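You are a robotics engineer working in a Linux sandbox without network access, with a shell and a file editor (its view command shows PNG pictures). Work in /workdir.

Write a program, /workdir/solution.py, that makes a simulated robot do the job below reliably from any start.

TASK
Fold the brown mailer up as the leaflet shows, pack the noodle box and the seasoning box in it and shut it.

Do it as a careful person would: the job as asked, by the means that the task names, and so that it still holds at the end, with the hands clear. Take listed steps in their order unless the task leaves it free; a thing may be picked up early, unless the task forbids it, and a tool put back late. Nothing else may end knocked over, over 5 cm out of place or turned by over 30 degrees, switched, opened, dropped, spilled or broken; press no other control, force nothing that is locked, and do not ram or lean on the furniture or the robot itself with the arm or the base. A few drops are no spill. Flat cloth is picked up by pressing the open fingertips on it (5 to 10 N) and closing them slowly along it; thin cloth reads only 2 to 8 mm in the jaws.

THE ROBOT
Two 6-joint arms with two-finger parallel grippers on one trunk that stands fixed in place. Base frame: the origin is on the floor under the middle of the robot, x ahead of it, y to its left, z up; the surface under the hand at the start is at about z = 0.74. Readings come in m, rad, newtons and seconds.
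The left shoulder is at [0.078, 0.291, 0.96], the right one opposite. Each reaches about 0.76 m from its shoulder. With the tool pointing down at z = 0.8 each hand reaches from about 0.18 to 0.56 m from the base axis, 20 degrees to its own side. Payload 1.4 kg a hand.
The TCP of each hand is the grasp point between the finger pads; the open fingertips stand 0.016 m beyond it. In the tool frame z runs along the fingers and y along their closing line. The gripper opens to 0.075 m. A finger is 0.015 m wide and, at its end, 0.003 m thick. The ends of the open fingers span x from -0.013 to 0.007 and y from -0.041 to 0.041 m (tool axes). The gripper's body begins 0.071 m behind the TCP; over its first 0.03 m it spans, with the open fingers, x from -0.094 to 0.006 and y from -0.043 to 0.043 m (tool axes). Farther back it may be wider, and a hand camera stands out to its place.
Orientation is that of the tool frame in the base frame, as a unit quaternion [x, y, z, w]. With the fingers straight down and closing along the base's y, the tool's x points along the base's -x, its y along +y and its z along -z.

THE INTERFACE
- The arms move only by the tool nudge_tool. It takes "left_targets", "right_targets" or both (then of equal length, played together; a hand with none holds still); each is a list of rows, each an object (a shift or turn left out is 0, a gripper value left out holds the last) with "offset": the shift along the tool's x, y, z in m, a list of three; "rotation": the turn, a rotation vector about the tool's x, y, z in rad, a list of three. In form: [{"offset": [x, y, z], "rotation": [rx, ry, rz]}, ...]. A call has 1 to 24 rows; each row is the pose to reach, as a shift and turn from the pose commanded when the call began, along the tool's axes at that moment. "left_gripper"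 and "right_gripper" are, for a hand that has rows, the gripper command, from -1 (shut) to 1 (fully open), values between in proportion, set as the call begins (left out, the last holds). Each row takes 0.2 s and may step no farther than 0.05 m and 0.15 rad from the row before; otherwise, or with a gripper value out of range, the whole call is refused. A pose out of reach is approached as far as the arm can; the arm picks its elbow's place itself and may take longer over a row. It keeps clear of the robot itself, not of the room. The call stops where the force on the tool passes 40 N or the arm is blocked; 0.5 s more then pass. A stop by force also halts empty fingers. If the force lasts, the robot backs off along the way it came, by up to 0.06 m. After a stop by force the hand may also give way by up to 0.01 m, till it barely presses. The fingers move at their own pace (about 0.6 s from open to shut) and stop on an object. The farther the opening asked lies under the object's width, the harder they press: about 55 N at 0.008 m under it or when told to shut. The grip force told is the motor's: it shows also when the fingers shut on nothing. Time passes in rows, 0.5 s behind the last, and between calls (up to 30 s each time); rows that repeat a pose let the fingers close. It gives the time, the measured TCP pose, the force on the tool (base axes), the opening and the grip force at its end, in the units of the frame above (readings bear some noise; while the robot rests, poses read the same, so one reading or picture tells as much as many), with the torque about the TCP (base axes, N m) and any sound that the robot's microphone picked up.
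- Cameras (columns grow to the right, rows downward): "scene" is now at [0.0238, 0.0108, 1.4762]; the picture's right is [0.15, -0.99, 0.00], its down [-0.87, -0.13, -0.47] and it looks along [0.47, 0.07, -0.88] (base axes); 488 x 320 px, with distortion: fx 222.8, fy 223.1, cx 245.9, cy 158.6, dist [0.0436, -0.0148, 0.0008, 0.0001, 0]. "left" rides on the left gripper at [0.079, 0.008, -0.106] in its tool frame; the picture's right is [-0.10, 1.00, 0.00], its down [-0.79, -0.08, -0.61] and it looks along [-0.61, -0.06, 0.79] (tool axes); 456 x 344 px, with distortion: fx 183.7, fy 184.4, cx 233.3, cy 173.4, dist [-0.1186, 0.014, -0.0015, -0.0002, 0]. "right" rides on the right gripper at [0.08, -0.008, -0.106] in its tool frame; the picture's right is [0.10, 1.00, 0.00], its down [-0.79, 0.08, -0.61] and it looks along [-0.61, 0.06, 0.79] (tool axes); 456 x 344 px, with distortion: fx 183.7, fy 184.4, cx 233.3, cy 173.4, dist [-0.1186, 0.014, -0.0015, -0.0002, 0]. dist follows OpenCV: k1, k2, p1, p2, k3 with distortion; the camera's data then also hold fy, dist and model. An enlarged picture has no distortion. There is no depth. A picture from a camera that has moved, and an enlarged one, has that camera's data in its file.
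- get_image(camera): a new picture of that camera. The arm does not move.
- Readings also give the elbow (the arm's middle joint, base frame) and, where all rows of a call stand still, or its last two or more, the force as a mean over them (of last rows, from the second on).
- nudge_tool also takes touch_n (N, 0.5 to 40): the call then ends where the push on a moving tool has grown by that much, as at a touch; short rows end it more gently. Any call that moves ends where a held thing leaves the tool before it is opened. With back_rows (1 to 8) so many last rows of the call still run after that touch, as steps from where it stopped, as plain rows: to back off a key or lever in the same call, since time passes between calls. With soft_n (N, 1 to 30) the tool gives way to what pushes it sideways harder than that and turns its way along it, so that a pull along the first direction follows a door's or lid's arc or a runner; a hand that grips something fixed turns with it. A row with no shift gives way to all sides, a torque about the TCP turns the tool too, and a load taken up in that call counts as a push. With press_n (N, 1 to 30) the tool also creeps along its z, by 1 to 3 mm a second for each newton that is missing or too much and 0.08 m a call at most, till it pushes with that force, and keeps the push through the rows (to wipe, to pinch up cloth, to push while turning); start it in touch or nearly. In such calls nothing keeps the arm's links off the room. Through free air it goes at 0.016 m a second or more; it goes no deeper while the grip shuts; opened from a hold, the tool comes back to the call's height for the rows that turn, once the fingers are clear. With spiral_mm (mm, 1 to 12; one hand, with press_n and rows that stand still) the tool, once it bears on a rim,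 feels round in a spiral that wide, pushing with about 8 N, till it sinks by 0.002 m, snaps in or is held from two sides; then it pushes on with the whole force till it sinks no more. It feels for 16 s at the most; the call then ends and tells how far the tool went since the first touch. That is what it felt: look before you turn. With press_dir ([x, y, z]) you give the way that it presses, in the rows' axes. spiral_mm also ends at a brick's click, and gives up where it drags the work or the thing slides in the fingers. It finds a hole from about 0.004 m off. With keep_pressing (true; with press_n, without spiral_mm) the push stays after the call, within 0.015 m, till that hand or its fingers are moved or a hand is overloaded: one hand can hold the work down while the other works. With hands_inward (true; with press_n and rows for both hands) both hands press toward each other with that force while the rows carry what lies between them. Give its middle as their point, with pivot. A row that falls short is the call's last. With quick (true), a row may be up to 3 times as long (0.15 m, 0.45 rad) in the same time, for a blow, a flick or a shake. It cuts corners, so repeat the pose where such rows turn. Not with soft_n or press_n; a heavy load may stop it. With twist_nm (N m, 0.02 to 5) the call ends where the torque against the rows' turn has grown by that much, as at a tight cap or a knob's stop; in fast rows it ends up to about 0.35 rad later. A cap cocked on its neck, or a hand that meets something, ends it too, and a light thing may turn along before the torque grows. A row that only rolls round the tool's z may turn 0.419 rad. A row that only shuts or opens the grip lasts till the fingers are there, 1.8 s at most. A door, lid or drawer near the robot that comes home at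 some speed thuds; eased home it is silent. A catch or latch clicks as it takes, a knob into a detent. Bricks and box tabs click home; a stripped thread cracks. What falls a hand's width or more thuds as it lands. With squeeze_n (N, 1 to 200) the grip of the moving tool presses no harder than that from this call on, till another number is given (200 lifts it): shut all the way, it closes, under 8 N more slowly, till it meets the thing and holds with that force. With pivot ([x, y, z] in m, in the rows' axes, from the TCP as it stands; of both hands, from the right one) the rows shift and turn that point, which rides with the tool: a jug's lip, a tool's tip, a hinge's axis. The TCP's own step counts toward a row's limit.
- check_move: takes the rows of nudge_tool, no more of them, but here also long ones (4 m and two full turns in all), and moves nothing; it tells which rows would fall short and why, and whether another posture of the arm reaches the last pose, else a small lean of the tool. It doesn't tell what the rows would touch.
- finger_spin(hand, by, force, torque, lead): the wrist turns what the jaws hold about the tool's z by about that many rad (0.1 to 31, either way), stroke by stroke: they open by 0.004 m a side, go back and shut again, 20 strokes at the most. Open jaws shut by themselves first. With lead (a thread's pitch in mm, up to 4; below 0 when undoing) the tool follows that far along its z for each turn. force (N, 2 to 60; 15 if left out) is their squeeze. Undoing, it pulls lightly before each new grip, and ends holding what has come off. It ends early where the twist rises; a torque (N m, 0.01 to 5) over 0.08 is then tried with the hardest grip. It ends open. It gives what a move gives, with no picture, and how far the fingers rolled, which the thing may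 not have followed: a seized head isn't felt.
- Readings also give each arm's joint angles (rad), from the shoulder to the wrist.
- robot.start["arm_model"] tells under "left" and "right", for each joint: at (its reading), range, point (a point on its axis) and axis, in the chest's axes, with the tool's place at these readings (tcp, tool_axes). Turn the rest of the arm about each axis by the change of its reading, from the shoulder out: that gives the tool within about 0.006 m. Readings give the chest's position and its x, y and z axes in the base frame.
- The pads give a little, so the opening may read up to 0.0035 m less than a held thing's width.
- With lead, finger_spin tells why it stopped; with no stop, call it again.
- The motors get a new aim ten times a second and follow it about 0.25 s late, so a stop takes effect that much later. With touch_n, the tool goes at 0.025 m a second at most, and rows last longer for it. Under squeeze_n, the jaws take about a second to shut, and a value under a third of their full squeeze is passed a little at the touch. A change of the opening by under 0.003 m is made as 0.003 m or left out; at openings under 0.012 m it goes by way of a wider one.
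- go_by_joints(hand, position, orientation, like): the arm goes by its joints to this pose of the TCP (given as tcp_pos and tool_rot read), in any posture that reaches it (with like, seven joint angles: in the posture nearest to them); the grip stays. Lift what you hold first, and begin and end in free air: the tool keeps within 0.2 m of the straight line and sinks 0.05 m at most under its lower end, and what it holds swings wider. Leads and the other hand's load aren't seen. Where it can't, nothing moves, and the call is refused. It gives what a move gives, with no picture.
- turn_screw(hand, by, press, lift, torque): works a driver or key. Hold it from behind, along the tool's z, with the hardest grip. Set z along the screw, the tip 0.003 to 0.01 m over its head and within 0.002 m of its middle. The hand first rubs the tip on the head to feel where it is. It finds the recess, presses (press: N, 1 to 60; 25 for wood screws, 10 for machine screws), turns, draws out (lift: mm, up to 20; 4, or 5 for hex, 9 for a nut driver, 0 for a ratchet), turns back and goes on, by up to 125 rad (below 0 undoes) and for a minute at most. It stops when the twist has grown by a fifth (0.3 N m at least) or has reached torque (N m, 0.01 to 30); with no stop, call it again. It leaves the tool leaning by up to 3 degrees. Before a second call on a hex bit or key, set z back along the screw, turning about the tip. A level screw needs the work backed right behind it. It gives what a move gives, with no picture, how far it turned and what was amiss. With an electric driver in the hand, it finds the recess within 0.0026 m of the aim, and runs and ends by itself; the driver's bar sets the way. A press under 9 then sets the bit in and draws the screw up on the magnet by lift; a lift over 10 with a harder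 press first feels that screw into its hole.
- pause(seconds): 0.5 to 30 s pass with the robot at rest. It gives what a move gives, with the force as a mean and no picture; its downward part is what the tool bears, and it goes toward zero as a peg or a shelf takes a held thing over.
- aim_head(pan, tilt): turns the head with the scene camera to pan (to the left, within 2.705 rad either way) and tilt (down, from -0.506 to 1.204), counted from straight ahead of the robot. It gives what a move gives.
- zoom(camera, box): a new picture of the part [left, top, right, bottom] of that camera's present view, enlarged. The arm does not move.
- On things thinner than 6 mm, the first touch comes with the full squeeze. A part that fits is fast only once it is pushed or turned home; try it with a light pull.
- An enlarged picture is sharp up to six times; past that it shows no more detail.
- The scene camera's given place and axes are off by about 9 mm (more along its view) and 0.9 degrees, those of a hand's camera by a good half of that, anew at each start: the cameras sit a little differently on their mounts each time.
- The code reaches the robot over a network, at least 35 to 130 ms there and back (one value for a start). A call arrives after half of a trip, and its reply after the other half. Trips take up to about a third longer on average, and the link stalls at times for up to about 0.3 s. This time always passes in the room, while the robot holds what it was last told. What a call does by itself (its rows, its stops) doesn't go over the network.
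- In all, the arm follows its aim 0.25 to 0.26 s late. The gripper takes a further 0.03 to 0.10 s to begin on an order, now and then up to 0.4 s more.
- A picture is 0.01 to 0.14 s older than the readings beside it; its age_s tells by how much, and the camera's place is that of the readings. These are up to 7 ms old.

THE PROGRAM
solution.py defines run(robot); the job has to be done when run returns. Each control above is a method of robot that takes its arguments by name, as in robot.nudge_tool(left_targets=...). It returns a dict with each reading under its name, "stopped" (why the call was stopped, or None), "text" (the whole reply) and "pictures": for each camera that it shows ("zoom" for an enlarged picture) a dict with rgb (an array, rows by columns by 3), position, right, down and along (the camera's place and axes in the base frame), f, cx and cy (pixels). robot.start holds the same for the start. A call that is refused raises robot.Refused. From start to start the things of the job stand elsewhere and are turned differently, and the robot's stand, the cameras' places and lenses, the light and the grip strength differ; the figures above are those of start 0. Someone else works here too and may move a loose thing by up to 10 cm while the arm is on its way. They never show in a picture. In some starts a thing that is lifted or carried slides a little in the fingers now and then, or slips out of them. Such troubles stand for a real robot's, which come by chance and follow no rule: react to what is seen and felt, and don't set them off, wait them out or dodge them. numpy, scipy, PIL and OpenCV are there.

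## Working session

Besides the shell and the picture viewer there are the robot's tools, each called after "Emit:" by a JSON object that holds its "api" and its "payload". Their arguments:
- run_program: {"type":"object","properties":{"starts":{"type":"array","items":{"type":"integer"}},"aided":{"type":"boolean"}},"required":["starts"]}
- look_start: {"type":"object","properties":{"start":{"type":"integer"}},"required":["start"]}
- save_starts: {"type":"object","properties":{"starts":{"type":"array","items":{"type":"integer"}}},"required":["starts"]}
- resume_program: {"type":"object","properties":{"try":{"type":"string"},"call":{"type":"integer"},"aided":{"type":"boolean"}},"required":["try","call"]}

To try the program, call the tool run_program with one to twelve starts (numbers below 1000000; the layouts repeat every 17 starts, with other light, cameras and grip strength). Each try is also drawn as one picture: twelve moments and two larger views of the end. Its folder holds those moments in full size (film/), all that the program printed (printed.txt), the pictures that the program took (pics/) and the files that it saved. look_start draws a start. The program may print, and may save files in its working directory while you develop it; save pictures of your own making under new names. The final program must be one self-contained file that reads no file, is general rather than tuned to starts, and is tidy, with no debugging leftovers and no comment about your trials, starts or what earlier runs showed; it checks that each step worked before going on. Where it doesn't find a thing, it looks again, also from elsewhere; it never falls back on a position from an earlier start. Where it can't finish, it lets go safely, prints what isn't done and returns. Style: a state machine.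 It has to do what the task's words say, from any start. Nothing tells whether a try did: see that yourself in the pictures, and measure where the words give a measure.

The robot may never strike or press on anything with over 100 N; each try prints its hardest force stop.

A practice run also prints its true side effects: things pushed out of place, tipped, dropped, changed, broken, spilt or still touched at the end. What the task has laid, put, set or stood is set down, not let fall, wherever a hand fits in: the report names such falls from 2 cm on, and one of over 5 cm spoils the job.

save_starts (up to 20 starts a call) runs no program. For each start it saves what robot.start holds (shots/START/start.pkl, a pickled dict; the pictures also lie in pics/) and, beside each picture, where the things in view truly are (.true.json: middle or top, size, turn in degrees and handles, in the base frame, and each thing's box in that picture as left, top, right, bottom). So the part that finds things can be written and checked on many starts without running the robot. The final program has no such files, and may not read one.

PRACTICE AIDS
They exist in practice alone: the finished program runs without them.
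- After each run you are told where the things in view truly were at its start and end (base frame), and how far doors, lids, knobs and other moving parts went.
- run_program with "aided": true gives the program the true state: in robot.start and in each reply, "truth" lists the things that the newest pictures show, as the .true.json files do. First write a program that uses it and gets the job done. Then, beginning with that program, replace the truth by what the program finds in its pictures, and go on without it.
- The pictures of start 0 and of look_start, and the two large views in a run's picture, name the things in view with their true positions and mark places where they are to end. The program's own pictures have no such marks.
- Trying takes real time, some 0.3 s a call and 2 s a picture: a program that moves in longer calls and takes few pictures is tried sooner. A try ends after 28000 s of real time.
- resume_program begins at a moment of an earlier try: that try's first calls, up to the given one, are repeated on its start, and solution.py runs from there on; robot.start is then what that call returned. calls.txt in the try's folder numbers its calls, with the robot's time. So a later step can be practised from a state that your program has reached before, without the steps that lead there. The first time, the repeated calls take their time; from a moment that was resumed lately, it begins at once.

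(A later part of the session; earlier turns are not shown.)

```bash
cd /workdir && cat src/a_geom.py src/b_arm.py src/c_model.py
```

```text
"""Folds a roll-end mailer, packs the noodle box and the seasoning box in it and shuts it.

Lengths are in mm, hinge angles in degrees, poses 4 x 4 matrices. A hand's pose is that of the
point between the ends of its fingers. The mailer's frame lies on the table under the middle of
its base, with x along the base, y toward the lid and z up.
"""
import re

import cv2
import numpy as np
from scipy.ndimage import map_coordinates
from scipy.optimize import least_squares
from scipy.spatial import ConvexHull
from scipy.spatial.transform import Rotation

# ---------------------------------------------------------------- geometry

EX, EY, EZ = np.eye(3)
TABLE = 740.0


def vec(*values):
    return np.array(values, float)


def unit(v):
    v = np.asarray(v, float)
    return v / np.linalg.norm(v, axis=-1, keepdims=True)


def sin(degrees):
    return np.sin(np.radians(degrees))


def cos(degrees):
    return np.cos(np.radians(degrees))


def wrap(degrees):
    return (degrees + 180) % 360 - 180


def rotation(w):
    """Matrix of the rotation vector w (rad)."""
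    return cv2.Rodrigues(np.asarray(w, float))[0]


def rotation_vector(R):
    return Rotation.from_matrix(R[:3, :3]).as_rotvec()


def pose(p=(0, 0, 0), R=None):
    T = np.eye(4)
    T[:3, 3] = p
    if R is not None:
        T[:3, :3] = R
    return T


def shift(x=0.0, y=0.0, z=0.0):
    return pose((x, y, z))


def turn(axis, degrees, about=(0, 0, 0)):
    R = rotation(unit(axis) * np.radians(degrees))
    return pose(about - R @ np.asarray(about, float), R)


def placed(x, y, yaw):
    """A frame that lies on the table."""
    return shift(x, y, TABLE) @ turn(EZ, yaw)


def yaw_of(T):
    return np.degrees(np.arctan2(T[1, 0], T[0, 0]))


def inverse(T):
    return pose(-T[:3, :3].T @ T[:3, 3], T[:3, :3].T)


def apply(T, points):
    return np.asarray(points, float) @ T[:3, :3].T + T[:3, 3]


def twist(x):
    return pose(x[:3], rotation(x[3:]))


def untwist(T):
    return np.r_[T[:3, 3], rotation_vector(T)]


def between(A, B, t):
    w = rotation_vector(A[:3, :3].T @ B[:3, :3])
    return pose(A[:3, 3] + t * (B[:3, 3] - A[:3, 3]), A[:3, :3] @ rotation(w * t))


def apart(A, B):
    """Distance (mm) and angle (degrees) between two poses."""
    x = untwist(inverse(A) @ B)
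    return np.linalg.norm(x[:3]), np.degrees(np.linalg.norm(x[3:]))


def hand(at, pointing, camera):
    """Pose of a hand with its fingers along `pointing` and its camera on the side `camera`."""
    z = unit(pointing)
    x = unit(camera - z * np.dot(camera, z))
    return pose(at, np.column_stack([x, np.cross(z, x), z]))


class Trouble(Exception):
    """A step has not gone as it should."""


# ---------------------------------------------------------------- arms

JOINT_LOW = vec(-2.58, -1.535, 0.035, -1.535, 0.035, -2.059)
JOINT_HIGH = vec(3.01, 2.059, 3.054, 1.535, 3.106, 2.059)
JOINT_STIFFNESS = vec(270, 330, 230, 19, 17.5, 14)
JOINT_FLEX = vec(0.0006, 0.0006, 0.0006, 0.009, 0.009, 0.009)
JOINT_FRICTION = vec(0.7, 2.2, 1.6, 0.18, 0.14, 0.14)
UPPER_ARM, FOREARM, WRIST_LINK = 264.0, vec(245, 0, 60), 74.0
WRIST_TO_TIP = vec(44, 0, 182.3)
TIP_TO_TCP = shift(z=-16)
FINGERS_DOWN = np.diag([-1.0, 1.0, -1.0])
FULL_WIDTH = 75.0
CALL_ROWS = 24
WORK_CENTRE = shift(370, 0, 780)


def about_x(a):
    c, s = np.cos(a), np.sin(a)
    return np.array([[1, 0, 0], [0, c, -s], [0, s, c]])


def about_y(a):
    c, s = np.cos(a), np.sin(a)
    return np.array([[c, 0, s], [0, 1, 0], [-s, 0, c]])


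def about_z(a):
    c, s = np.cos(a), np.sin(a)
    return np.array([[c, -s, 0], [s, c, 0], [0, 0, 1]])


class Arm:
    """Kinematics of one arm, as its motors read and as it truly stands.

    `errors` holds the offsets of the six joints, of the arm's base and of the hand's camera.
    """

    def __init__(self, name):
        self.name = name
        self.side = 1.0 if name == "left" else -1.0
        self.base = vec(60, 300 * self.side, 960)
        self.errors = np.zeros(18)
        self.joints = self.aimed = self.force = self.width = self.mount = self.ends = None
        self.load = []

    def links(self, q):
        """Frames of the upper arm, the forearm, the wrist link and the hand."""
        s = self.side
        swing = about_z(-s * q[0])
        upper = pose(self.base + 20 * swing[:, 0], swing @ about_y(q[1]))
        fore = pose(apply(upper, UPPER_ARM * EZ), swing @ about_y(q[1] + q[2] - np.pi / 2))
        wrist = pose(apply(fore, FOREARM), swing @ about_y(q[1] + q[2] + q[3] - np.pi))
        R = wrist[:3, :3] @ about_x(s * (q[4] - np.pi / 2)) @ about_z(s * q[5]) @ FINGERS_DOWN
        return upper, fore, wrist, pose(apply(wrist, -WRIST_LINK * EZ) + R @ WRIST_TO_TIP, R)

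    def forward(self, q):
        return self.links(q)[3]

    def backward(self, T):
        """Joint angles for a pose, and by how much the arm could stretch further (mm)."""
        s, R = self.side, T[:3, :3]
        w = T[:3, 3] - R @ WRIST_TO_TIP - self.base
        azimuth = np.arctan2(w[1], w[0])
        M = about_z(-azimuth) @ R @ FINGERS_DOWN
        pitch = np.arctan2(M[0, 2], M[2, 2])
        lean = np.arcsin(np.clip(-M[1, 2], -1, 1))
        roll = np.arctan2(M[1, 0], M[1, 1])
        x = np.hypot(w[0], w[1]) - 20 + WRIST_LINK * np.sin(pitch)
        z = w[2] + WRIST_LINK * np.cos(pitch)
        a, b, d = UPPER_ARM, np.hypot(FOREARM[0], FOREARM[2]), np.hypot(x, z)
        bend = np.arccos(np.clip((d * d - a * a - b * b) / (2 * a * b), -1, 1))
        q1 = np.arctan2(x, z) - np.arctan2(b * np.sin(bend), a + b * np.cos(bend))
        q2 = bend + np.arctan2(FOREARM[2], FOREARM[0])
        q3 = (pitch - q1 - q2) % (2 * np.pi) - np.pi
        return vec(-s * azimuth, q1, q2, q3, s * lean + np.pi / 2, s * roll), a + b - d

    def base_error(self, errors=None):
        errors = self.errors if errors is None else errors
        return WORK_CENTRE @ twist(errors[6:12]) @ inverse(WORK_CENTRE)

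    def true_pose(self, q, errors=None):
        errors = self.errors if errors is None else errors
        return self.base_error(errors) @ self.forward(q + errors[:6])

    def camera_pose(self, q, errors=None):
        errors = self.errors if errors is None else errors
        return self.true_pose(q, errors) @ self.mount @ twist(errors[12:])

    def solve(self, T):
        """Joint readings at which the hand truly has the pose T, and their margin (rad)."""
        q, spare = self.backward(inverse(self.base_error()) @ T)
        q = q - self.errors[:6]
        return q, min((q - JOINT_LOW).min(), (JOINT_HIGH - q).min(), spare / 100)

    def margin(self, poses):
        return min(self.solve(T)[1] for T in poses)

    def bridge(self, start, goal):
        """Rows of joint angles on the straight line after `start`, as few as the limit on a row allows."""
        count = 1
        while True:
            rows = list(np.linspace(start, goal, count + 1))
            poses = [self.forward(q) for q in rows]
            worst = (np.array([apart(A, B) for A, B in zip(poses, poses[1:])]) / (44, 8)).max()
            if worst <= 1:
                return rows[1:]
            count = max(count + 1, int(count * worst))

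    def levers(self, q):
        """The torque (N m) on each joint for each newton at the fingers' end."""
        here = self.true_pose(q)[:3, 3]
        return np.array([self.true_pose(q + d)[:3, 3] - here for d in 1e-3 * np.eye(6)])

    def pushing(self, T, force):
        """The pose to command so that the soft arm stands at T while it pushes with this force (N)."""
        q = self.solve(T)[0]
        return self.true_pose(q + self.levers(q) @ force * (1 / JOINT_STIFFNESS + JOINT_FLEX))

    @property
    def push(self):
        """The force with which the fingers' end pushes, as told by how far the joints give."""
        torques = JOINT_STIFFNESS * (self.aimed - self.joints) / JOINT_FRICTION
        return np.linalg.lstsq(self.levers(self.joints) / JOINT_FRICTION[:, None], torques, rcond=None)[0]

    @property
    def pose(self):
        return self.true_pose(self.joints - JOINT_FLEX * JOINT_STIFFNESS * (self.aimed - self.joints))

    @property
    def aim(self):
        return self.true_pose(self.aimed)


def evened(tracks):
    """The same lists, the shorter ones filled up with their last entry."""
    count = max(len(rows) for rows in tracks.values())
    return {arm: (list(rows) + [rows[-1]] * count)[:count] for arm, rows in tracks.items()}


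class Rig:
    """The robot's controls, in true poses."""

    def __init__(self, robot):
        self.robot = robot
        self.left, self.right = self.arms = Arm("left"), Arm("right")
        self.heard = ""
        self.read(robot.start)
        self.settle()

    def settle(self):
        """After a stop, as at the start, the arms are told to be where they are."""
        for arm in self.arms:
            arm.aimed = arm.joints

    def other(self, arm):
        return self.right if arm is self.left else self.left

    def read(self, reply):
        for arm in self.arms:
            R = Rotation.from_quat(reply[arm.name + "_tool_rot"]).as_matrix()
            tcp = pose(1000 * np.asarray(reply[arm.name + "_tcp_pos"]), R)
            arm.joints = arm.backward(tcp @ inverse(TIP_TO_TCP))[0]
            arm.force = np.asarray(reply[arm.name + "_contact_force"], float)
            arm.width = 1000 * reply[arm.name + "_gripper_width"]
        self.heard += reply["text"]
        return reply

    def play(self, tracks, widths=None, **options):
        """Runs rows of joint angles ({arm: rows}) to their end.

        A stop because card has sprung from the fingers lets both arms go slack; they are then taken on again.
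        """
        tracks = evened(tracks)
        while any(tracks.values()):
            call = dict(options)
            for arm, rows in tracks.items():
                origin = inverse(arm.forward(arm.aimed) @ TIP_TO_TCP)
                steps = [untwist(origin @ arm.forward(q) @ TIP_TO_TCP) for q in rows[:CALL_ROWS]]
                call[arm.name + "_targets"] = [
                    {"offset": (x[:3] / 1000).tolist(), "rotation": x[3:].tolist()} for x in steps]
                if widths and arm in widths:
                    call[arm.name + "_gripper"] = float(np.clip(2 * widths[arm] / FULL_WIDTH - 1, -1, 1))
            reply = self.read(self.robot.nudge_tool(**call))
            emptied = re.search(r"row (\d+).*left the tool", reply["stopped"] or "")
            if emptied and not any(arm.load for arm in self.arms):
                rest = {arm: tracks.get(arm, [arm.aimed] * CALL_ROWS)[int(emptied[1]) - 1:] for arm in self.arms}
                self.settle()
                back = evened({arm: arm.bridge(arm.aimed, rows[0]) for arm, rows in rest.items()})
                tracks = evened({arm: back[arm] + rows[1:] * (arm in tracks) for arm, rows in rest.items()})
            elif reply["stopped"] or "short by" in reply["text"]:
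                self.settle()
                raise Trouble("a move was cut short: %s" % (reply["stopped"] or "out of reach"))
            else:
                for arm, rows in tracks.items():
                    arm.aimed, tracks[arm] = rows[:CALL_ROWS][-1], rows[CALL_ROWS:]

    def rows(self, ways, step=40.0, swing=7.5):
        """Joint rows along straight lines through the poses in {arm: poses}, played together."""
        count = max(len(way) for way in ways.values())
        ways = {arm: [arm.aim] + way for arm, way in evened(ways).items()}
        tracks = {arm: [] for arm in ways}
        for i in range(count):
            gaps = np.array([apart(way[i], way[i + 1]) for way in ways.values()])
            n = max(1, int(np.ceil((gaps / (step, swing)).max())))
            for arm, way in ways.items():
                for k in range(1, n + 1):
                    q, margin = arm.solve(between(way[i], way[i + 1], k / n))
                    if margin < 0:
                        raise Trouble("a pose lies out of the %s arm's reach" % arm.name)
                    tracks[arm].append(q)
        return tracks

    def move(self, ways, widths=None, step=40.0, swing=7.5, rest=0, **options):
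        tracks = self.rows(ways, step, swing)
        self.play({arm: rows + rows[-1:] * rest for arm, rows in tracks.items()}, widths, **options)

    def steer(self, arm, way, lead=(0, 0, 0), **options):
        """Goes through (pose, force) pairs and makes up for what the soft arm falls short of the last.

        `lead` is added to the commands; it is returned as it has grown.
        """
        lead = vec(*lead)
        self.move({arm: [pose(lead) @ arm.pushing(T, force) for T, force in way]}, rest=1, **options)
        for _ in range(2):
            miss = way[-1][0][:3, 3] - arm.pose[:3, 3]
            if np.linalg.norm(miss) < 2 or np.linalg.norm(arm.push) > 16:
                break
            lead += 0.8 * miss.clip(-8, 8)
            self.move({arm: [pose(lead) @ arm.pushing(*way[-1])]}, rest=1)
        return lead

    def sweep(self, arm, way, width=None, rest=0):
        """Goes through these joint angles on straight lines of the joints."""
        rows = [q for a, b in zip([arm.aimed] + way, way) for q in arm.bridge(a, b)]
        self.play({arm: rows + rows[-1:] * rest}, None if width is None else {arm: width})

    def grip(self, widths, rows=3, **options):
        self.play({arm: [arm.aimed] * rows for arm in widths}, widths, **options)


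# ---------------------------------------------------------------- the mailer

CARD = 3.0
WALL_Y, SIDE_X, EAR_X, WING_X = 59.0, 98.0, 95.0, 87.3
TOP_X, INNER_X, LID_Y, FLAP_Y = 161.4, 168.2, 122.0, 237.0


class Panel:
    """A flat part of the blank: its outline and the crease by which it hangs on its parent."""

    def __init__(self, parent, pivot, outward, outline, holes=()):
        self.parent = parent
        self.pivot = vec(*pivot, CARD / 2)
        self.outward = vec(*outward, 0)
        self.axis = np.cross(self.outward, EZ)
        outline = np.array(outline, float)
        if cv2.contourArea(outline.astype(np.float32), True) < 0:
            outline = outline[::-1]
        self.outline = outline
        hull = cv2.convexHull(outline.astype(np.float32))[:, 0].astype(float)
        along = unit(np.roll(hull, -1, 0) - hull)
        self.sides = np.column_stack([along[:, 1], -along[:, 0]])
        self.limits = (self.sides * hull).sum(1)
        self.points, self.normals = self.sample(outline)
        self.holes = [self.sample(np.array(hole, float)) for hole in holes]

    @staticmethod
    def sample(outline, spacing=5.0):
        """Points along the straight edges of an outline, with their outward normals."""
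        points, normals = [], []
        for a, b in zip(outline, np.roll(outline, -1, 0)):
            length = np.linalg.norm(b - a)
            if length > 9:
                t = (b - a) / length
                for u in np.linspace(2.5, length - 2.5, max(2, int(length / spacing))):
                    points.append((*(a + t * u), CARD / 2))
                    normals.append((t[1], -t[0], 0))
        return np.array(points), np.array(normals)

    def outside(self, points):
        """How far points of the blank's plane lie outside the panel (below 0: inside)."""
        return (points[..., :2] @ self.sides.T - self.limits).max(-1)


def mirrored(half):
    return half + [(-x, y) for x, y in half[::-1]]


def make_panels():
    panels = {
        "base": Panel(None, (0, 0), (0, 1), mirrored([(SIDE_X, -WALL_Y), (SIDE_X, WALL_Y)])),
        "front": Panel("base", (0, -WALL_Y), (0, -1), mirrored(
            [(5, -112.5), (9.5, -117), (10.4, -121), (EAR_X, -121), (EAR_X, -WALL_Y)])),
        "back": Panel("base", (0, WALL_Y), (0, 1), mirrored([(EAR_X, WALL_Y), (EAR_X, LID_Y)])),
        "lid": Panel("back", (0, LID_Y), (0, 1), mirrored([(WING_X, LID_Y), (WING_X, FLAP_Y)])),
        "flap": Panel("lid", (0, FLAP_Y), (0, 1), mirrored(
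            [(82.3, FLAP_Y), (82.4, 271.3), (78.4, 284.4), (69.8, 291.2), (60, 293.6)])),
    }
    ear = [(EAR_X, 62.2), (145.2, 62.2), (149.3, 66.2), (149.3, 103.7), (124.8, 117.4), (EAR_X, 119.7)]
    inner = [(INNER_X, 55.9), (228, 52.8), (228, 40.5), (231, 39), (231, 23.5), (228, 22)]
    sided = {
        "front ear": ("front", EAR_X, [(x, -y) for x, y in ear]),
        "back ear": ("back", EAR_X, ear),
        "outer": ("base", SIDE_X, [(SIDE_X, -59.7), (TOP_X, -59.7), (TOP_X, 59.7), (SIDE_X, 59.7)]),
        "top": ("outer", TOP_X, [(TOP_X, -56.2), (INNER_X, -55.9), (INNER_X, 55.9), (TOP_X, 56.2)]),
        "inner": ("top", INNER_X, inner + [(x, -y) for x, y in inner[::-1]]),
        "wing": ("lid", WING_X, [(WING_X, 124.5), (102, 129), (115, 138), (128.5, 153.5), (140.7, 173.6),
                                 (140.9, 210.5), (WING_X, 229.9)]),
    }
    for s in (1, -1):
        for name, (parent, x, outline) in sided.items():
            parent = (parent, s) if parent in sided else parent
            panels[name, s] = Panel(parent, (s * x, 0), (s, 0), [(s * x, y) for x, y in outline])
    return panels


PANELS = make_panels()
NAMES = list(PANELS)
HINGES = NAMES[1:]


def cut_edges(name):
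    """Which points on a panel's outline lie on a cut edge, not on a crease."""
    points, cut = PANELS[name].points, True
    for hinge in HINGES:
        if name in (hinge, PANELS[hinge].parent):
            cut &= abs((points - PANELS[hinge].pivot) @ PANELS[hinge].outward) > 1
    return cut


CUT = np.concatenate([cut_edges(name) for name in NAMES])


def hangs_on(name, hinge):
    return name is not None and (name == hinge or hangs_on(PANELS[name].parent, hinge))


class Mailer:
    """Where the mailer lies and how far each crease is folded."""

    def __init__(self, frame, angles=None):
        self.frame = frame
        self.angles = dict(angles or dict.fromkeys(HINGES, 0.0))

    def changed(self, angles=None, frame=None):
        return Mailer(self.frame if frame is None else frame, {**self.angles, **(angles or {})})

    def frames(self):
        """For each panel, the pose that takes points of the flat blank to where they are."""
        frames = {"base": self.frame}
        for name in HINGES:
            panel = PANELS[name]
            frames[name] = frames[panel.parent] @ turn(panel.axis, self.angles[name], panel.pivot)
        return frames

    def corners(self):
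        frames = self.frames()
        return np.vstack([apply(frames[n], np.insert(p.outline, 2, CARD / 2, 1)) for n, p in PANELS.items()])


def cast(frames, eye, points):
    """For rays from the eye through points: the first panel hit (-1: none) and how far along."""
    nearest, hit = np.full(len(points), np.inf), np.full(len(points), -1)
    for i, (name, panel) in enumerate(PANELS.items()):
        back = inverse(frames[name])
        origin = apply(back, eye)
        rays = apply(back, points) - origin
        t = (CARD / 2 - origin[2]) / np.where(abs(rays[:, 2]) < 1e-6, 1e-6, rays[:, 2])
        closer = (t > 0) & (t < nearest) & (panel.outside(origin + rays * t[:, None]) < 0.3)
        nearest[closer], hit[closer] = t[closer], i
    return hit, nearest
```

```bash
cd /workdir && cat src/d_body.py src/e_vision.py src/f_calib.py
```

```text
# ---------------------------------------------------------------- the robot's shape

class Solid:
    """A convex body, with points on its skin."""

    def __init__(self, corners):
        self.corners = np.array(corners, float)
        hull = ConvexHull(self.corners)
        self.planes = np.unique(hull.equations.round(3), axis=0)
        self.centre = (self.corners.min(0) + self.corners.max(0)) / 2
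        self.radius = np.linalg.norm(self.corners - self.centre, axis=1).max()
        shares = np.array([(i, j, 3 - i - j) for i in range(4) for j in range(4 - i)]) / 3
        skin = (shares @ self.corners[hull.simplices]).reshape(-1, 3)
        self.skin = np.unique(skin.round(1), axis=0)

    def distance(self, T, points):
        """A lower bound of the distance of points from the body at the pose T."""
        local = (points - T[:3, 3]) @ T[:3, :3]
        far = np.linalg.norm(local - self.centre, axis=1) - self.radius
        near = far < 40
        if near.any():
            far[near] = (local[near] @ self.planes[:, :3].T + self.planes[:, 3]).max(1)
        return far.min()


def block(xs, ys, zs):
    return [(x, y, z) for x in xs for y in ys for z in zs]


def drum(a, b, radius):
    a, b = vec(*a), vec(*b)
    ring = np.linalg.svd((b - a)[None])[2][1:]
    return [end + radius * vec(cos(t), sin(t)) @ ring for end in (a, b) for t in np.arange(22.5, 360, 45)]


def finger(s):
    end, waist = block((-9, 6), (0, 3 * s), (0,)), block((-33, 6), (0, 6 * s), (-25,))
    return Solid(end + waist), Solid(waist + block((-94, 6), (0, 27 * s), (-83,)))


FINGERS = {s: finger(s) for s in (1, -1)}
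HAND_PARTS = [Solid(block((-94, 6), (-48, 48), (-117, -83))),
              Solid(drum((-44, 0, -117), (-44, 0, -205), 32)),
              Solid(block((63, 97), (-22, 22), (-139, -105)) + block((0,), (-8, 8), (-125, -100)))]
WRIST_PARTS = [Solid(block((20, 85), (-32, 32), (-106, -20))), Solid(drum((0, -38, 0), (0, 38, 0), 36))]
FOREARM_PART = Solid(drum((0, 0, 45), (245, 0, 60), 44))
UPPER_PART = Solid(drum((0, 0, 0), (0, 0, 290), 52))


def hand_solids(T, width):
    fingers = [(part, T @ shift(y=s * width / 2)) for s in FINGERS for part in FINGERS[s]]
    return fingers + [(part, T) for part in HAND_PARTS]


def arm_solids(arm, q, width):
    """The arm's parts and their poses: the fingers first, the upper arm last."""
    upper, fore, wrist, tip = (arm.base_error() @ T for T in arm.links(q + arm.errors[:6]))
    return (hand_solids(tip, width) + [(part, tip) for part in arm.load] + [(part, wrist) for part in WRIST_PARTS]
            + [(FOREARM_PART, fore), (UPPER_PART, upper)])


TRUNK = [Solid(block((-200, 155), (-420, 420), (865, 895))), Solid(drum((-20, 0, 890), (-20, 0, 1500), 60))]


def card_points(panel, spacing=9.0):
    low, high = panel.outline.min(0), panel.outline.max(0)
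    inside = np.array([(x, y) for x in np.arange(low[0] + 4, high[0], spacing)
                       for y in np.arange(low[1] + 4, high[1], spacing)])
    flat = np.vstack([inside[panel.outside(inside) < 0], panel.outline, panel.points[:, :2]])
    return np.insert(flat, 2, CARD / 2, 1)


CARD_POINTS = {name: card_points(panel) for name, panel in PANELS.items()}


def mailer_points(mailer, but=()):
    frames = mailer.frames()
    return np.vstack([apply(frames[n], CARD_POINTS[n]) for n in NAMES if n not in but])


class Room:
    """What an arm has to keep clear of: the table, the leaflet, the trunk and loose points."""

    def __init__(self, points, far_limit, other_solids=()):
        self.far_limit = far_limit
        self.points = np.vstack([np.zeros((1, 3))] + list(points))
        self.other = list(other_solids)
        self.other_skin = np.vstack([np.zeros((1, 3))] + [apply(T, solid.skin) for solid, T in self.other])

    def gap(self, solids):
        """The least distance between these solids and the room; the robot's own parts count as nearer."""
        skin = np.vstack([apply(T, solid.skin) for solid, T in solids])
        gaps = [skin[:, 2].min() - TABLE, self.far_limit - skin[:, 0].max()]
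        gaps += [solid.distance(T, self.points) for solid, T in solids]
        gaps += [solid.distance(T, self.other_skin) - 5 for solid, T in solids]
        gaps += [solid.distance(T, skin) - 5 for solid, T in self.other]
        free = np.vstack([apply(T, solid.corners) for solid, T in solids if solid is not UPPER_PART])
        return min(gaps + [part.distance(np.eye(4), free) for part in TRUNK])


def plan_way(arm, start, goal, width, room, keep=18.0):
    """Joint angles to pass on a free way from start to goal, or None."""
    def gap(q):
        return room.gap(arm_solids(arm, q, width))

    def reach(a, b):
        return float(abs(b - a) @ (500, 550, 450, 280, 200, 110))

    ends = [(q, gap(q)) for q in (start, goal)]

    def free(a, b):
        t = 0.0
        while t < 1:
            q = a + (b - a) * t
            spare = gap(q) - min([keep] + [g - 2 + 0.12 * reach(q, end) for end, g in ends])
            if spare < 0:
                return False
            t += max(15, 1.5 * spare) / max(reach(a, b), 1)
        return True

    def lifted(q, by):
        T = arm.true_pose(q)
        for share in (0.0, 0.15, 0.3):
            moved, margin = arm.solve(pose(by + share * (arm.base - T[:3, 3]) * (1, 1, 0)) @ T)
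            if margin > 0.03:
                return moved
        return q

    def drawn_back(q, by):
        moved, margin = arm.solve(arm.true_pose(q) @ shift(z=-by))
        return moved if margin > 0.03 else q

    def ways():
        yield []
        for back in (0, 60):
            for height in (50, 110, 190, 270):
                first, last = drawn_back(start, back), drawn_back(goal, back)
                a, b = lifted(first, height * EZ), lifted(last, height * EZ)
                yield from ([first, a], [b, last], [first, a, b, last])
        chance = np.random.default_rng(0)
        for k in range(150):
            a, b = (lifted(q, chance.uniform((-90, -130, 0), (50, 130, 220))) for q in (start, goal))
            middle = np.clip((a + b) / 2 + chance.normal(0, 0.35, 6), JOINT_LOW + 0.05, JOINT_HIGH - 0.05)
            yield [a, middle, b] if k % 2 and arm.solve(arm.true_pose(middle))[1] > 0.05 else [a, b]

    for way in ways():
        stops = [start] + [q for q in way if q is not start and q is not goal] + [goal]
        if all(free(a, b) for a, b in zip(stops, stops[1:])):
            return stops[1:]
    return plan_way(arm, start, goal, width, room, 5.0) if keep > 5 else None

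# ---------------------------------------------------------------- pictures

def reported_pose(data):
    return pose(1000 * np.asarray(data["position"]),
                Rotation.from_matrix(np.column_stack([data[k] for k in ("right", "down", "along")])).as_matrix())


class Picture:
    """A picture, the true pose of its camera and the pixels that the robot itself covers."""

    def __init__(self, data, eye, solids=()):
        self.rgb, self.eye = np.asarray(data["rgb"]), eye
        self.focus = vec(data["f"], data.get("fy", data["f"]))
        self.centre = vec(data["cx"], data["cy"])
        self.lens = np.asarray(data.get("dist", np.zeros(5)), float)
        self.size = vec(*self.rgb.shape[1::-1])
        self.colour = np.log(cv2.GaussianBlur(self.rgb.astype(np.float32), (0, 0), 0.7) + 4)
        self.tint = self.colour[..., 0] - self.colour[..., 2]
        self.light = self.colour.mean(2)
        grain = cv2.GaussianBlur(abs(self.light - cv2.GaussianBlur(self.light, (0, 0), 1.2)), (0, 0), 1.3)
        self.flutes = grain / (0.018 + 2 * np.median(grain))
        self.covered = np.zeros(self.tint.shape, np.uint8)
        for solid, T in solids:
            local = apply(inverse(eye) @ T, solid.skin)
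            local = local[np.linalg.norm(local, axis=1) < 2.3 * local[:, 2]]
            if len(local) > 2 and solid.distance(T, eye[None, :3, 3]) > 10:
                hull = cv2.convexHull(self.project(apply(eye, local))[0].round().astype(np.int32))
                cv2.fillConvexPoly(self.covered, hull, 1)

    def project(self, points):
        """Pixels of points, and which of them lie in the picture."""
        local = apply(inverse(self.eye), np.atleast_2d(points))
        x, y = (local[:, :2] / np.maximum(local[:, 2:], 1e-3)).clip(-2.1, 2.1).T
        k1, k2, p1, p2, k3 = self.lens
        r = x * x + y * y
        g = 1 + r * (k1 + r * (k2 + r * k3))
        bent = np.column_stack([x * g + 2 * p1 * x * y + p2 * (r + 2 * x * x),
                                y * g + 2 * p2 * x * y + p1 * (r + 2 * y * y)])
        pixels = self.centre + self.focus * bent
        return pixels, (r < 4) & (local[:, 2] > 15) & ((pixels > 3) & (pixels < self.size - 4)).all(1)

    def rays(self, pixels):
        matrix = np.array([[self.focus[0], 0, self.centre[0]], [0, self.focus[1], self.centre[1]], [0, 0, 1]])
        flat = cv2.undistortPointsIter(np.asarray(pixels, float).reshape(-1, 1, 2), matrix, self.lens, None, None,
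                                       (cv2.TERM_CRITERIA_COUNT, 20, 0))[:, 0]
        return unit(np.insert(flat, 2, 1, 1)) @ self.eye[:3, :3].T

    def on_level(self, pixels, height):
        rays = self.rays(pixels)
        return self.eye[:3, 3] + rays * ((height - self.eye[2, 3]) / rays[:, 2:])

    @staticmethod
    def values(layer, pixels):
        return map_coordinates(layer, [pixels[..., 1], pixels[..., 0]], order=1, mode="nearest")


class Edges:
    """The mailer's edges that a picture should show: its rim, and cut edges as dark lines before the card."""

    def __init__(self, mailer, picture):
        frames, eye = mailer.frames(), picture.eye[:3, 3]
        owner = np.concatenate([np.full(len(p.points), i) for i, p in enumerate(PANELS.values())])
        points = np.vstack([apply(frames[n], p.points) for n, p in PANELS.items()])
        outward = np.vstack([p.normals @ frames[n][:3, :3].T for n, p in PANELS.items()])
        faces = np.array([frames[n][:3, 2] for n in NAMES])
        pixels, shown = picture.project(points)
        shown[shown] = picture.values(picture.covered, pixels[shown]) == 0
        owner, points, outward, cut = owner[shown], points[shown], outward[shown], CUT[shown]
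        face, view = faces[owner], unit(points - eye)
        across = np.cross(np.cross(face, outward), view)
        steep = np.linalg.norm(across, axis=1) > 0.25
        across = unit(across + 1e-9) * np.where((across * outward).sum(1) < 0, -1, 1)[:, None]
        in_front = cast(frames, eye, points)[1] > 1 - 5 / np.linalg.norm(points - eye, axis=1)
        self.rim = cast(frames, eye, points + 3.5 * across)[0] < 0
        keep = steep & in_front & (self.rim | (cut & ((outward * view).sum(1) < -0.5)))
        points = points + face * (self.rim * np.tanh(4 * (face * across).sum(1)))[:, None]
        self.owner, self.points, self.rim, across = owner[keep], points[keep], self.rim[keep], across[keep]
        self.pixels = picture.project(self.points)[0]
        along = picture.project(self.points + np.cross(across, view[keep]))[0] - self.pixels
        self.normals = unit(along[:, ::-1] * (1, -1) + 1e-9)
        slopes = np.stack([picture.project(self.points + axis)[0] - self.pixels for axis in np.eye(3)], 1)
        self.slopes = (slopes * self.normals[:, None]).sum(2)
        flip = np.where((self.slopes * across).sum(1) < 0, -1, 1)[:, None]
        self.normals, self.slopes = self.normals * flip, self.slopes * flip
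        self.picture, self.frames = picture, frames

    def jacobian(self, hinges):
        """How far each edge moves outward (px) with the mailer's twist and with its hinges (rad)."""
        base = self.frames["base"]
        columns = [self.slopes @ base[:3, :3], np.cross(self.points - base[:3, 3], self.slopes) @ base[:3, :3]]
        for hinge in hinges:
            panel, T = PANELS[hinge], self.frames[hinge]
            moves = np.array([hangs_on(name, hinge) for name in NAMES])[self.owner]
            lever = np.cross(self.points - apply(T, panel.pivot), self.slopes) @ (T[:3, :3] @ panel.axis)
            columns.append((lever * moves)[:, None])
        return np.hstack(columns)

    def search(self, reach):
        """The offset (px) of the picture's best edge within reach of each, and whether there is one."""
        span = np.ceil(reach.max(initial=1))
        steps = np.arange(-span - 2.5, span + 2.6, 0.5)
        pixels = self.pixels[:, None] + self.normals[:, None] * steps[:, None]
        tint, light = (self.picture.values(layer, pixels) for layer in (self.picture.tint, self.picture.light))
        tint, light = ((v[:, :-8] + v[:, 2:-6] - v[:, 6:-2] - v[:, 8:]) / 2 for v in (tint, light))
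        steps = steps[4:-4]
        flutes = self.picture.values(self.picture.flutes, pixels[:, 4:-4])
        strength = np.where(self.rim[:, None], tint * (light < 0.3) / 0.22, flutes * (abs(tint) < 0.3))
        best = (strength * (1 - 0.4 * (steps / reach[:, None]) ** 2).clip(0) * (abs(steps) <= reach[:, None])).argmax(1)
        best = best.clip(1, len(steps) - 2)
        a, b, c = (strength[np.arange(len(best)), best + k] for k in (-1, 0, 1))
        offset = steps[best] + 0.25 * ((c - a) / np.maximum(2 * b - a - c, 1e-6)).clip(-2, 2)
        return offset, (b > 1) & (np.minimum(a, c) > 0.4)


class Fit:
    """The mailer that agrees best with pictures, starting from a guess and its uncertainty.

    `spread` is that of the mailer's twist (mm, degrees), `loose` that of the hinges to be fitted.
    """

    def __init__(self, guess, pictures, spread, loose=None):
        loose = loose or {}
        hinges = list(loose)
        sigma = np.r_[spread[:3], np.radians(spread[3:]), np.radians([loose[h] for h in hinges])]
        x = np.zeros(len(sigma))
        for share in (2.5, 1.8, 1.2, 0.8, 0.5, 0.3, 0.15, 0.0, 0.0):
            mailer = self.moved(guess, hinges, x)
            rows, offsets, scales, weights, owners, rims, found = [], [], [], [], [], [], []
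            for picture in pictures:
                edges = Edges(mailer, picture)
                J = edges.jacobian(hinges)
                grain = np.maximum(1.0, 0.9 * np.linalg.norm(edges.slopes, axis=1))
                reach = np.minimum(2.5 * grain + share * np.linalg.norm(J * sigma, axis=1), 60)
                offset, seen = edges.search(reach)
                for store, value in ((rows, J / grain[:, None]), (offsets, offset / grain), (found, seen),
                                     (scales, reach / grain / 4), (weights, np.where(edges.rim, 1, 0.6)),
                                     (owners, edges.owner), (rims, edges.rim)):
                    store.append(value)
            J, offset, scale, weight, owner, rim, seen = map(
                np.concatenate, (rows, offsets, scales, weights, owners, rims, found))
            step = np.zeros(len(x))
            for k in range(6):
                miss = (offset - J @ step) / (scale * (2 if k < 2 else 1))
                w = seen * weight / (1 + miss ** 2) / (1 + 4 * scale ** 2)
                self.information = (J.T * w) @ J
                step = np.linalg.solve(self.information + np.diag(sigma ** -2), J.T @ (w * offset) - x / sigma ** 2)
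            x = x + step
        self.mailer = self.moved(guess, hinges, x)
        agrees = seen & (abs(offset - J @ step) < 1.3)
        self.count = int((agrees & rim).sum())
        self.share = self.count / max(rim.sum(), 1)
        self.score = np.where(agrees, np.where(rim, 1, 1.5), -0.5).sum()
        self.agreeing = {n: int(agrees[owner == i].sum()) for i, n in enumerate(NAMES)}
        left = np.sqrt(np.diag(np.linalg.inv(self.information + np.diag(sigma ** -2))))
        self.doubt = dict(zip(hinges, np.degrees(left[6:])))

    @staticmethod
    def moved(guess, hinges, x):
        angles = {h: guess.angles[h] + d for h, d in zip(hinges, np.degrees(x[6:]))}
        return guess.changed(angles, guess.frame @ twist(x[:6]))


# ---------------------------------------------------------------- calibration

ARM_SPREAD = np.r_[np.radians([1.5, 1.5, 1.5, 4, 4, 4]), [8] * 3, np.radians([0.6] * 3), [5] * 3, np.radians([0.5] * 3)]
FINGER_ENDS = vec((3.6, 40, -2), (3.6, -40, -2))
HEAD_SPREAD = np.r_[[9] * 3, np.radians([0.9] * 3)]


class Sighting:
    """The flat blank as one picture shows it. `source` is an arm's joints or the head's pose."""

    def __init__(self, arm, source, picture, fit, session):
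        self.arm, self.source, self.session = arm, source, session
        self.seen = inverse(fit.mailer.frame) @ picture.eye
        noise = np.linalg.inv(fit.information[:6, :6] + np.diag(np.r_[[1e-4] * 3, [1.0] * 3]))
        if arm:
            noise += np.diag(np.r_[[0.5] * 3, [0.002] * 3] ** 2)
        self.weight = np.linalg.cholesky(np.linalg.inv(noise)).T


def finger_ends(arm, pictures):
    """Directions (x/z, y/z) in which the hand's camera sees the ends of its open fingers."""
    lens = pictures[0]
    red = np.percentile([p.rgb[..., 0] for p in pictures], 60, axis=0).astype(np.float32)
    ends = []
    for pixel in lens.project(apply(lens.eye @ inverse(arm.mount), FINGER_ENDS))[0]:
        u, v = pixel.round().astype(int) - 24
        patch = cv2.resize(red[v:v + 48, u:u + 48], None, fx=4, fy=4, interpolation=cv2.INTER_CUBIC)
        dark = patch < (np.percentile(patch, 3) + np.median(patch[:96])) / 2
        _, labels, stats, _ = cv2.connectedComponentsWithStats(dark.astype(np.uint8))
        rows, columns = np.nonzero(labels == 1 + stats[1:, cv2.CC_STAT_AREA].argmax())
        end = rows < rows.min() + 16
        ray = lens.rays(vec(u, v) + (vec(columns[end].mean(), rows[end].mean()) - 1.5) / 4)[0] @ lens.eye[:3, :3]
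        ends.append(ray[:2] / ray[2])
    return np.array(ends)


def calibrate(arms, head_error, sightings, frames):
    """Fits the arms' errors, the head camera's error and the blank's places to the sightings."""
    spread = np.r_[ARM_SPREAD, ARM_SPREAD, HEAD_SPREAD]

    def misses(x):
        found = [x[:42] / spread]
        for arm, errors in zip(arms, (x[:18], x[18:36])):
            ends = apply(inverse(arm.mount @ twist(errors[12:])), FINGER_ENDS)
            if arm.ends is not None:
                found.append(np.arcsinh((ends[:, :2] / ends[:, 2:] - arm.ends).ravel() / 0.004) * 3)
        for s in sightings:
            if s.arm:
                eye = s.arm.camera_pose(s.source, x[:18] if s.arm is arms[0] else x[18:36])
            else:
                eye = s.source @ twist(x[36:42])
            miss = s.weight @ untwist(s.seen @ inverse(eye) @ placed(*x[42 + 3 * s.session:][:3]))
            found.append(miss / (1 + miss @ miss / 100) ** 0.35)
        return np.concatenate(found)

    start = np.r_[arms[0].errors, arms[1].errors, head_error, np.ravel([(*T[:2, 3], yaw_of(T)) for T in frames])]
    x = least_squares(misses, start, x_scale=np.r_[spread, [5, 5, 1] * len(frames)], ftol=1e-4, max_nfev=25).x
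    arms[0].errors, arms[1].errors = x[:18], x[18:36]
    return x[36:42], [placed(*v) for v in x[42:].reshape(-1, 3)], misses(x)[42:]
```

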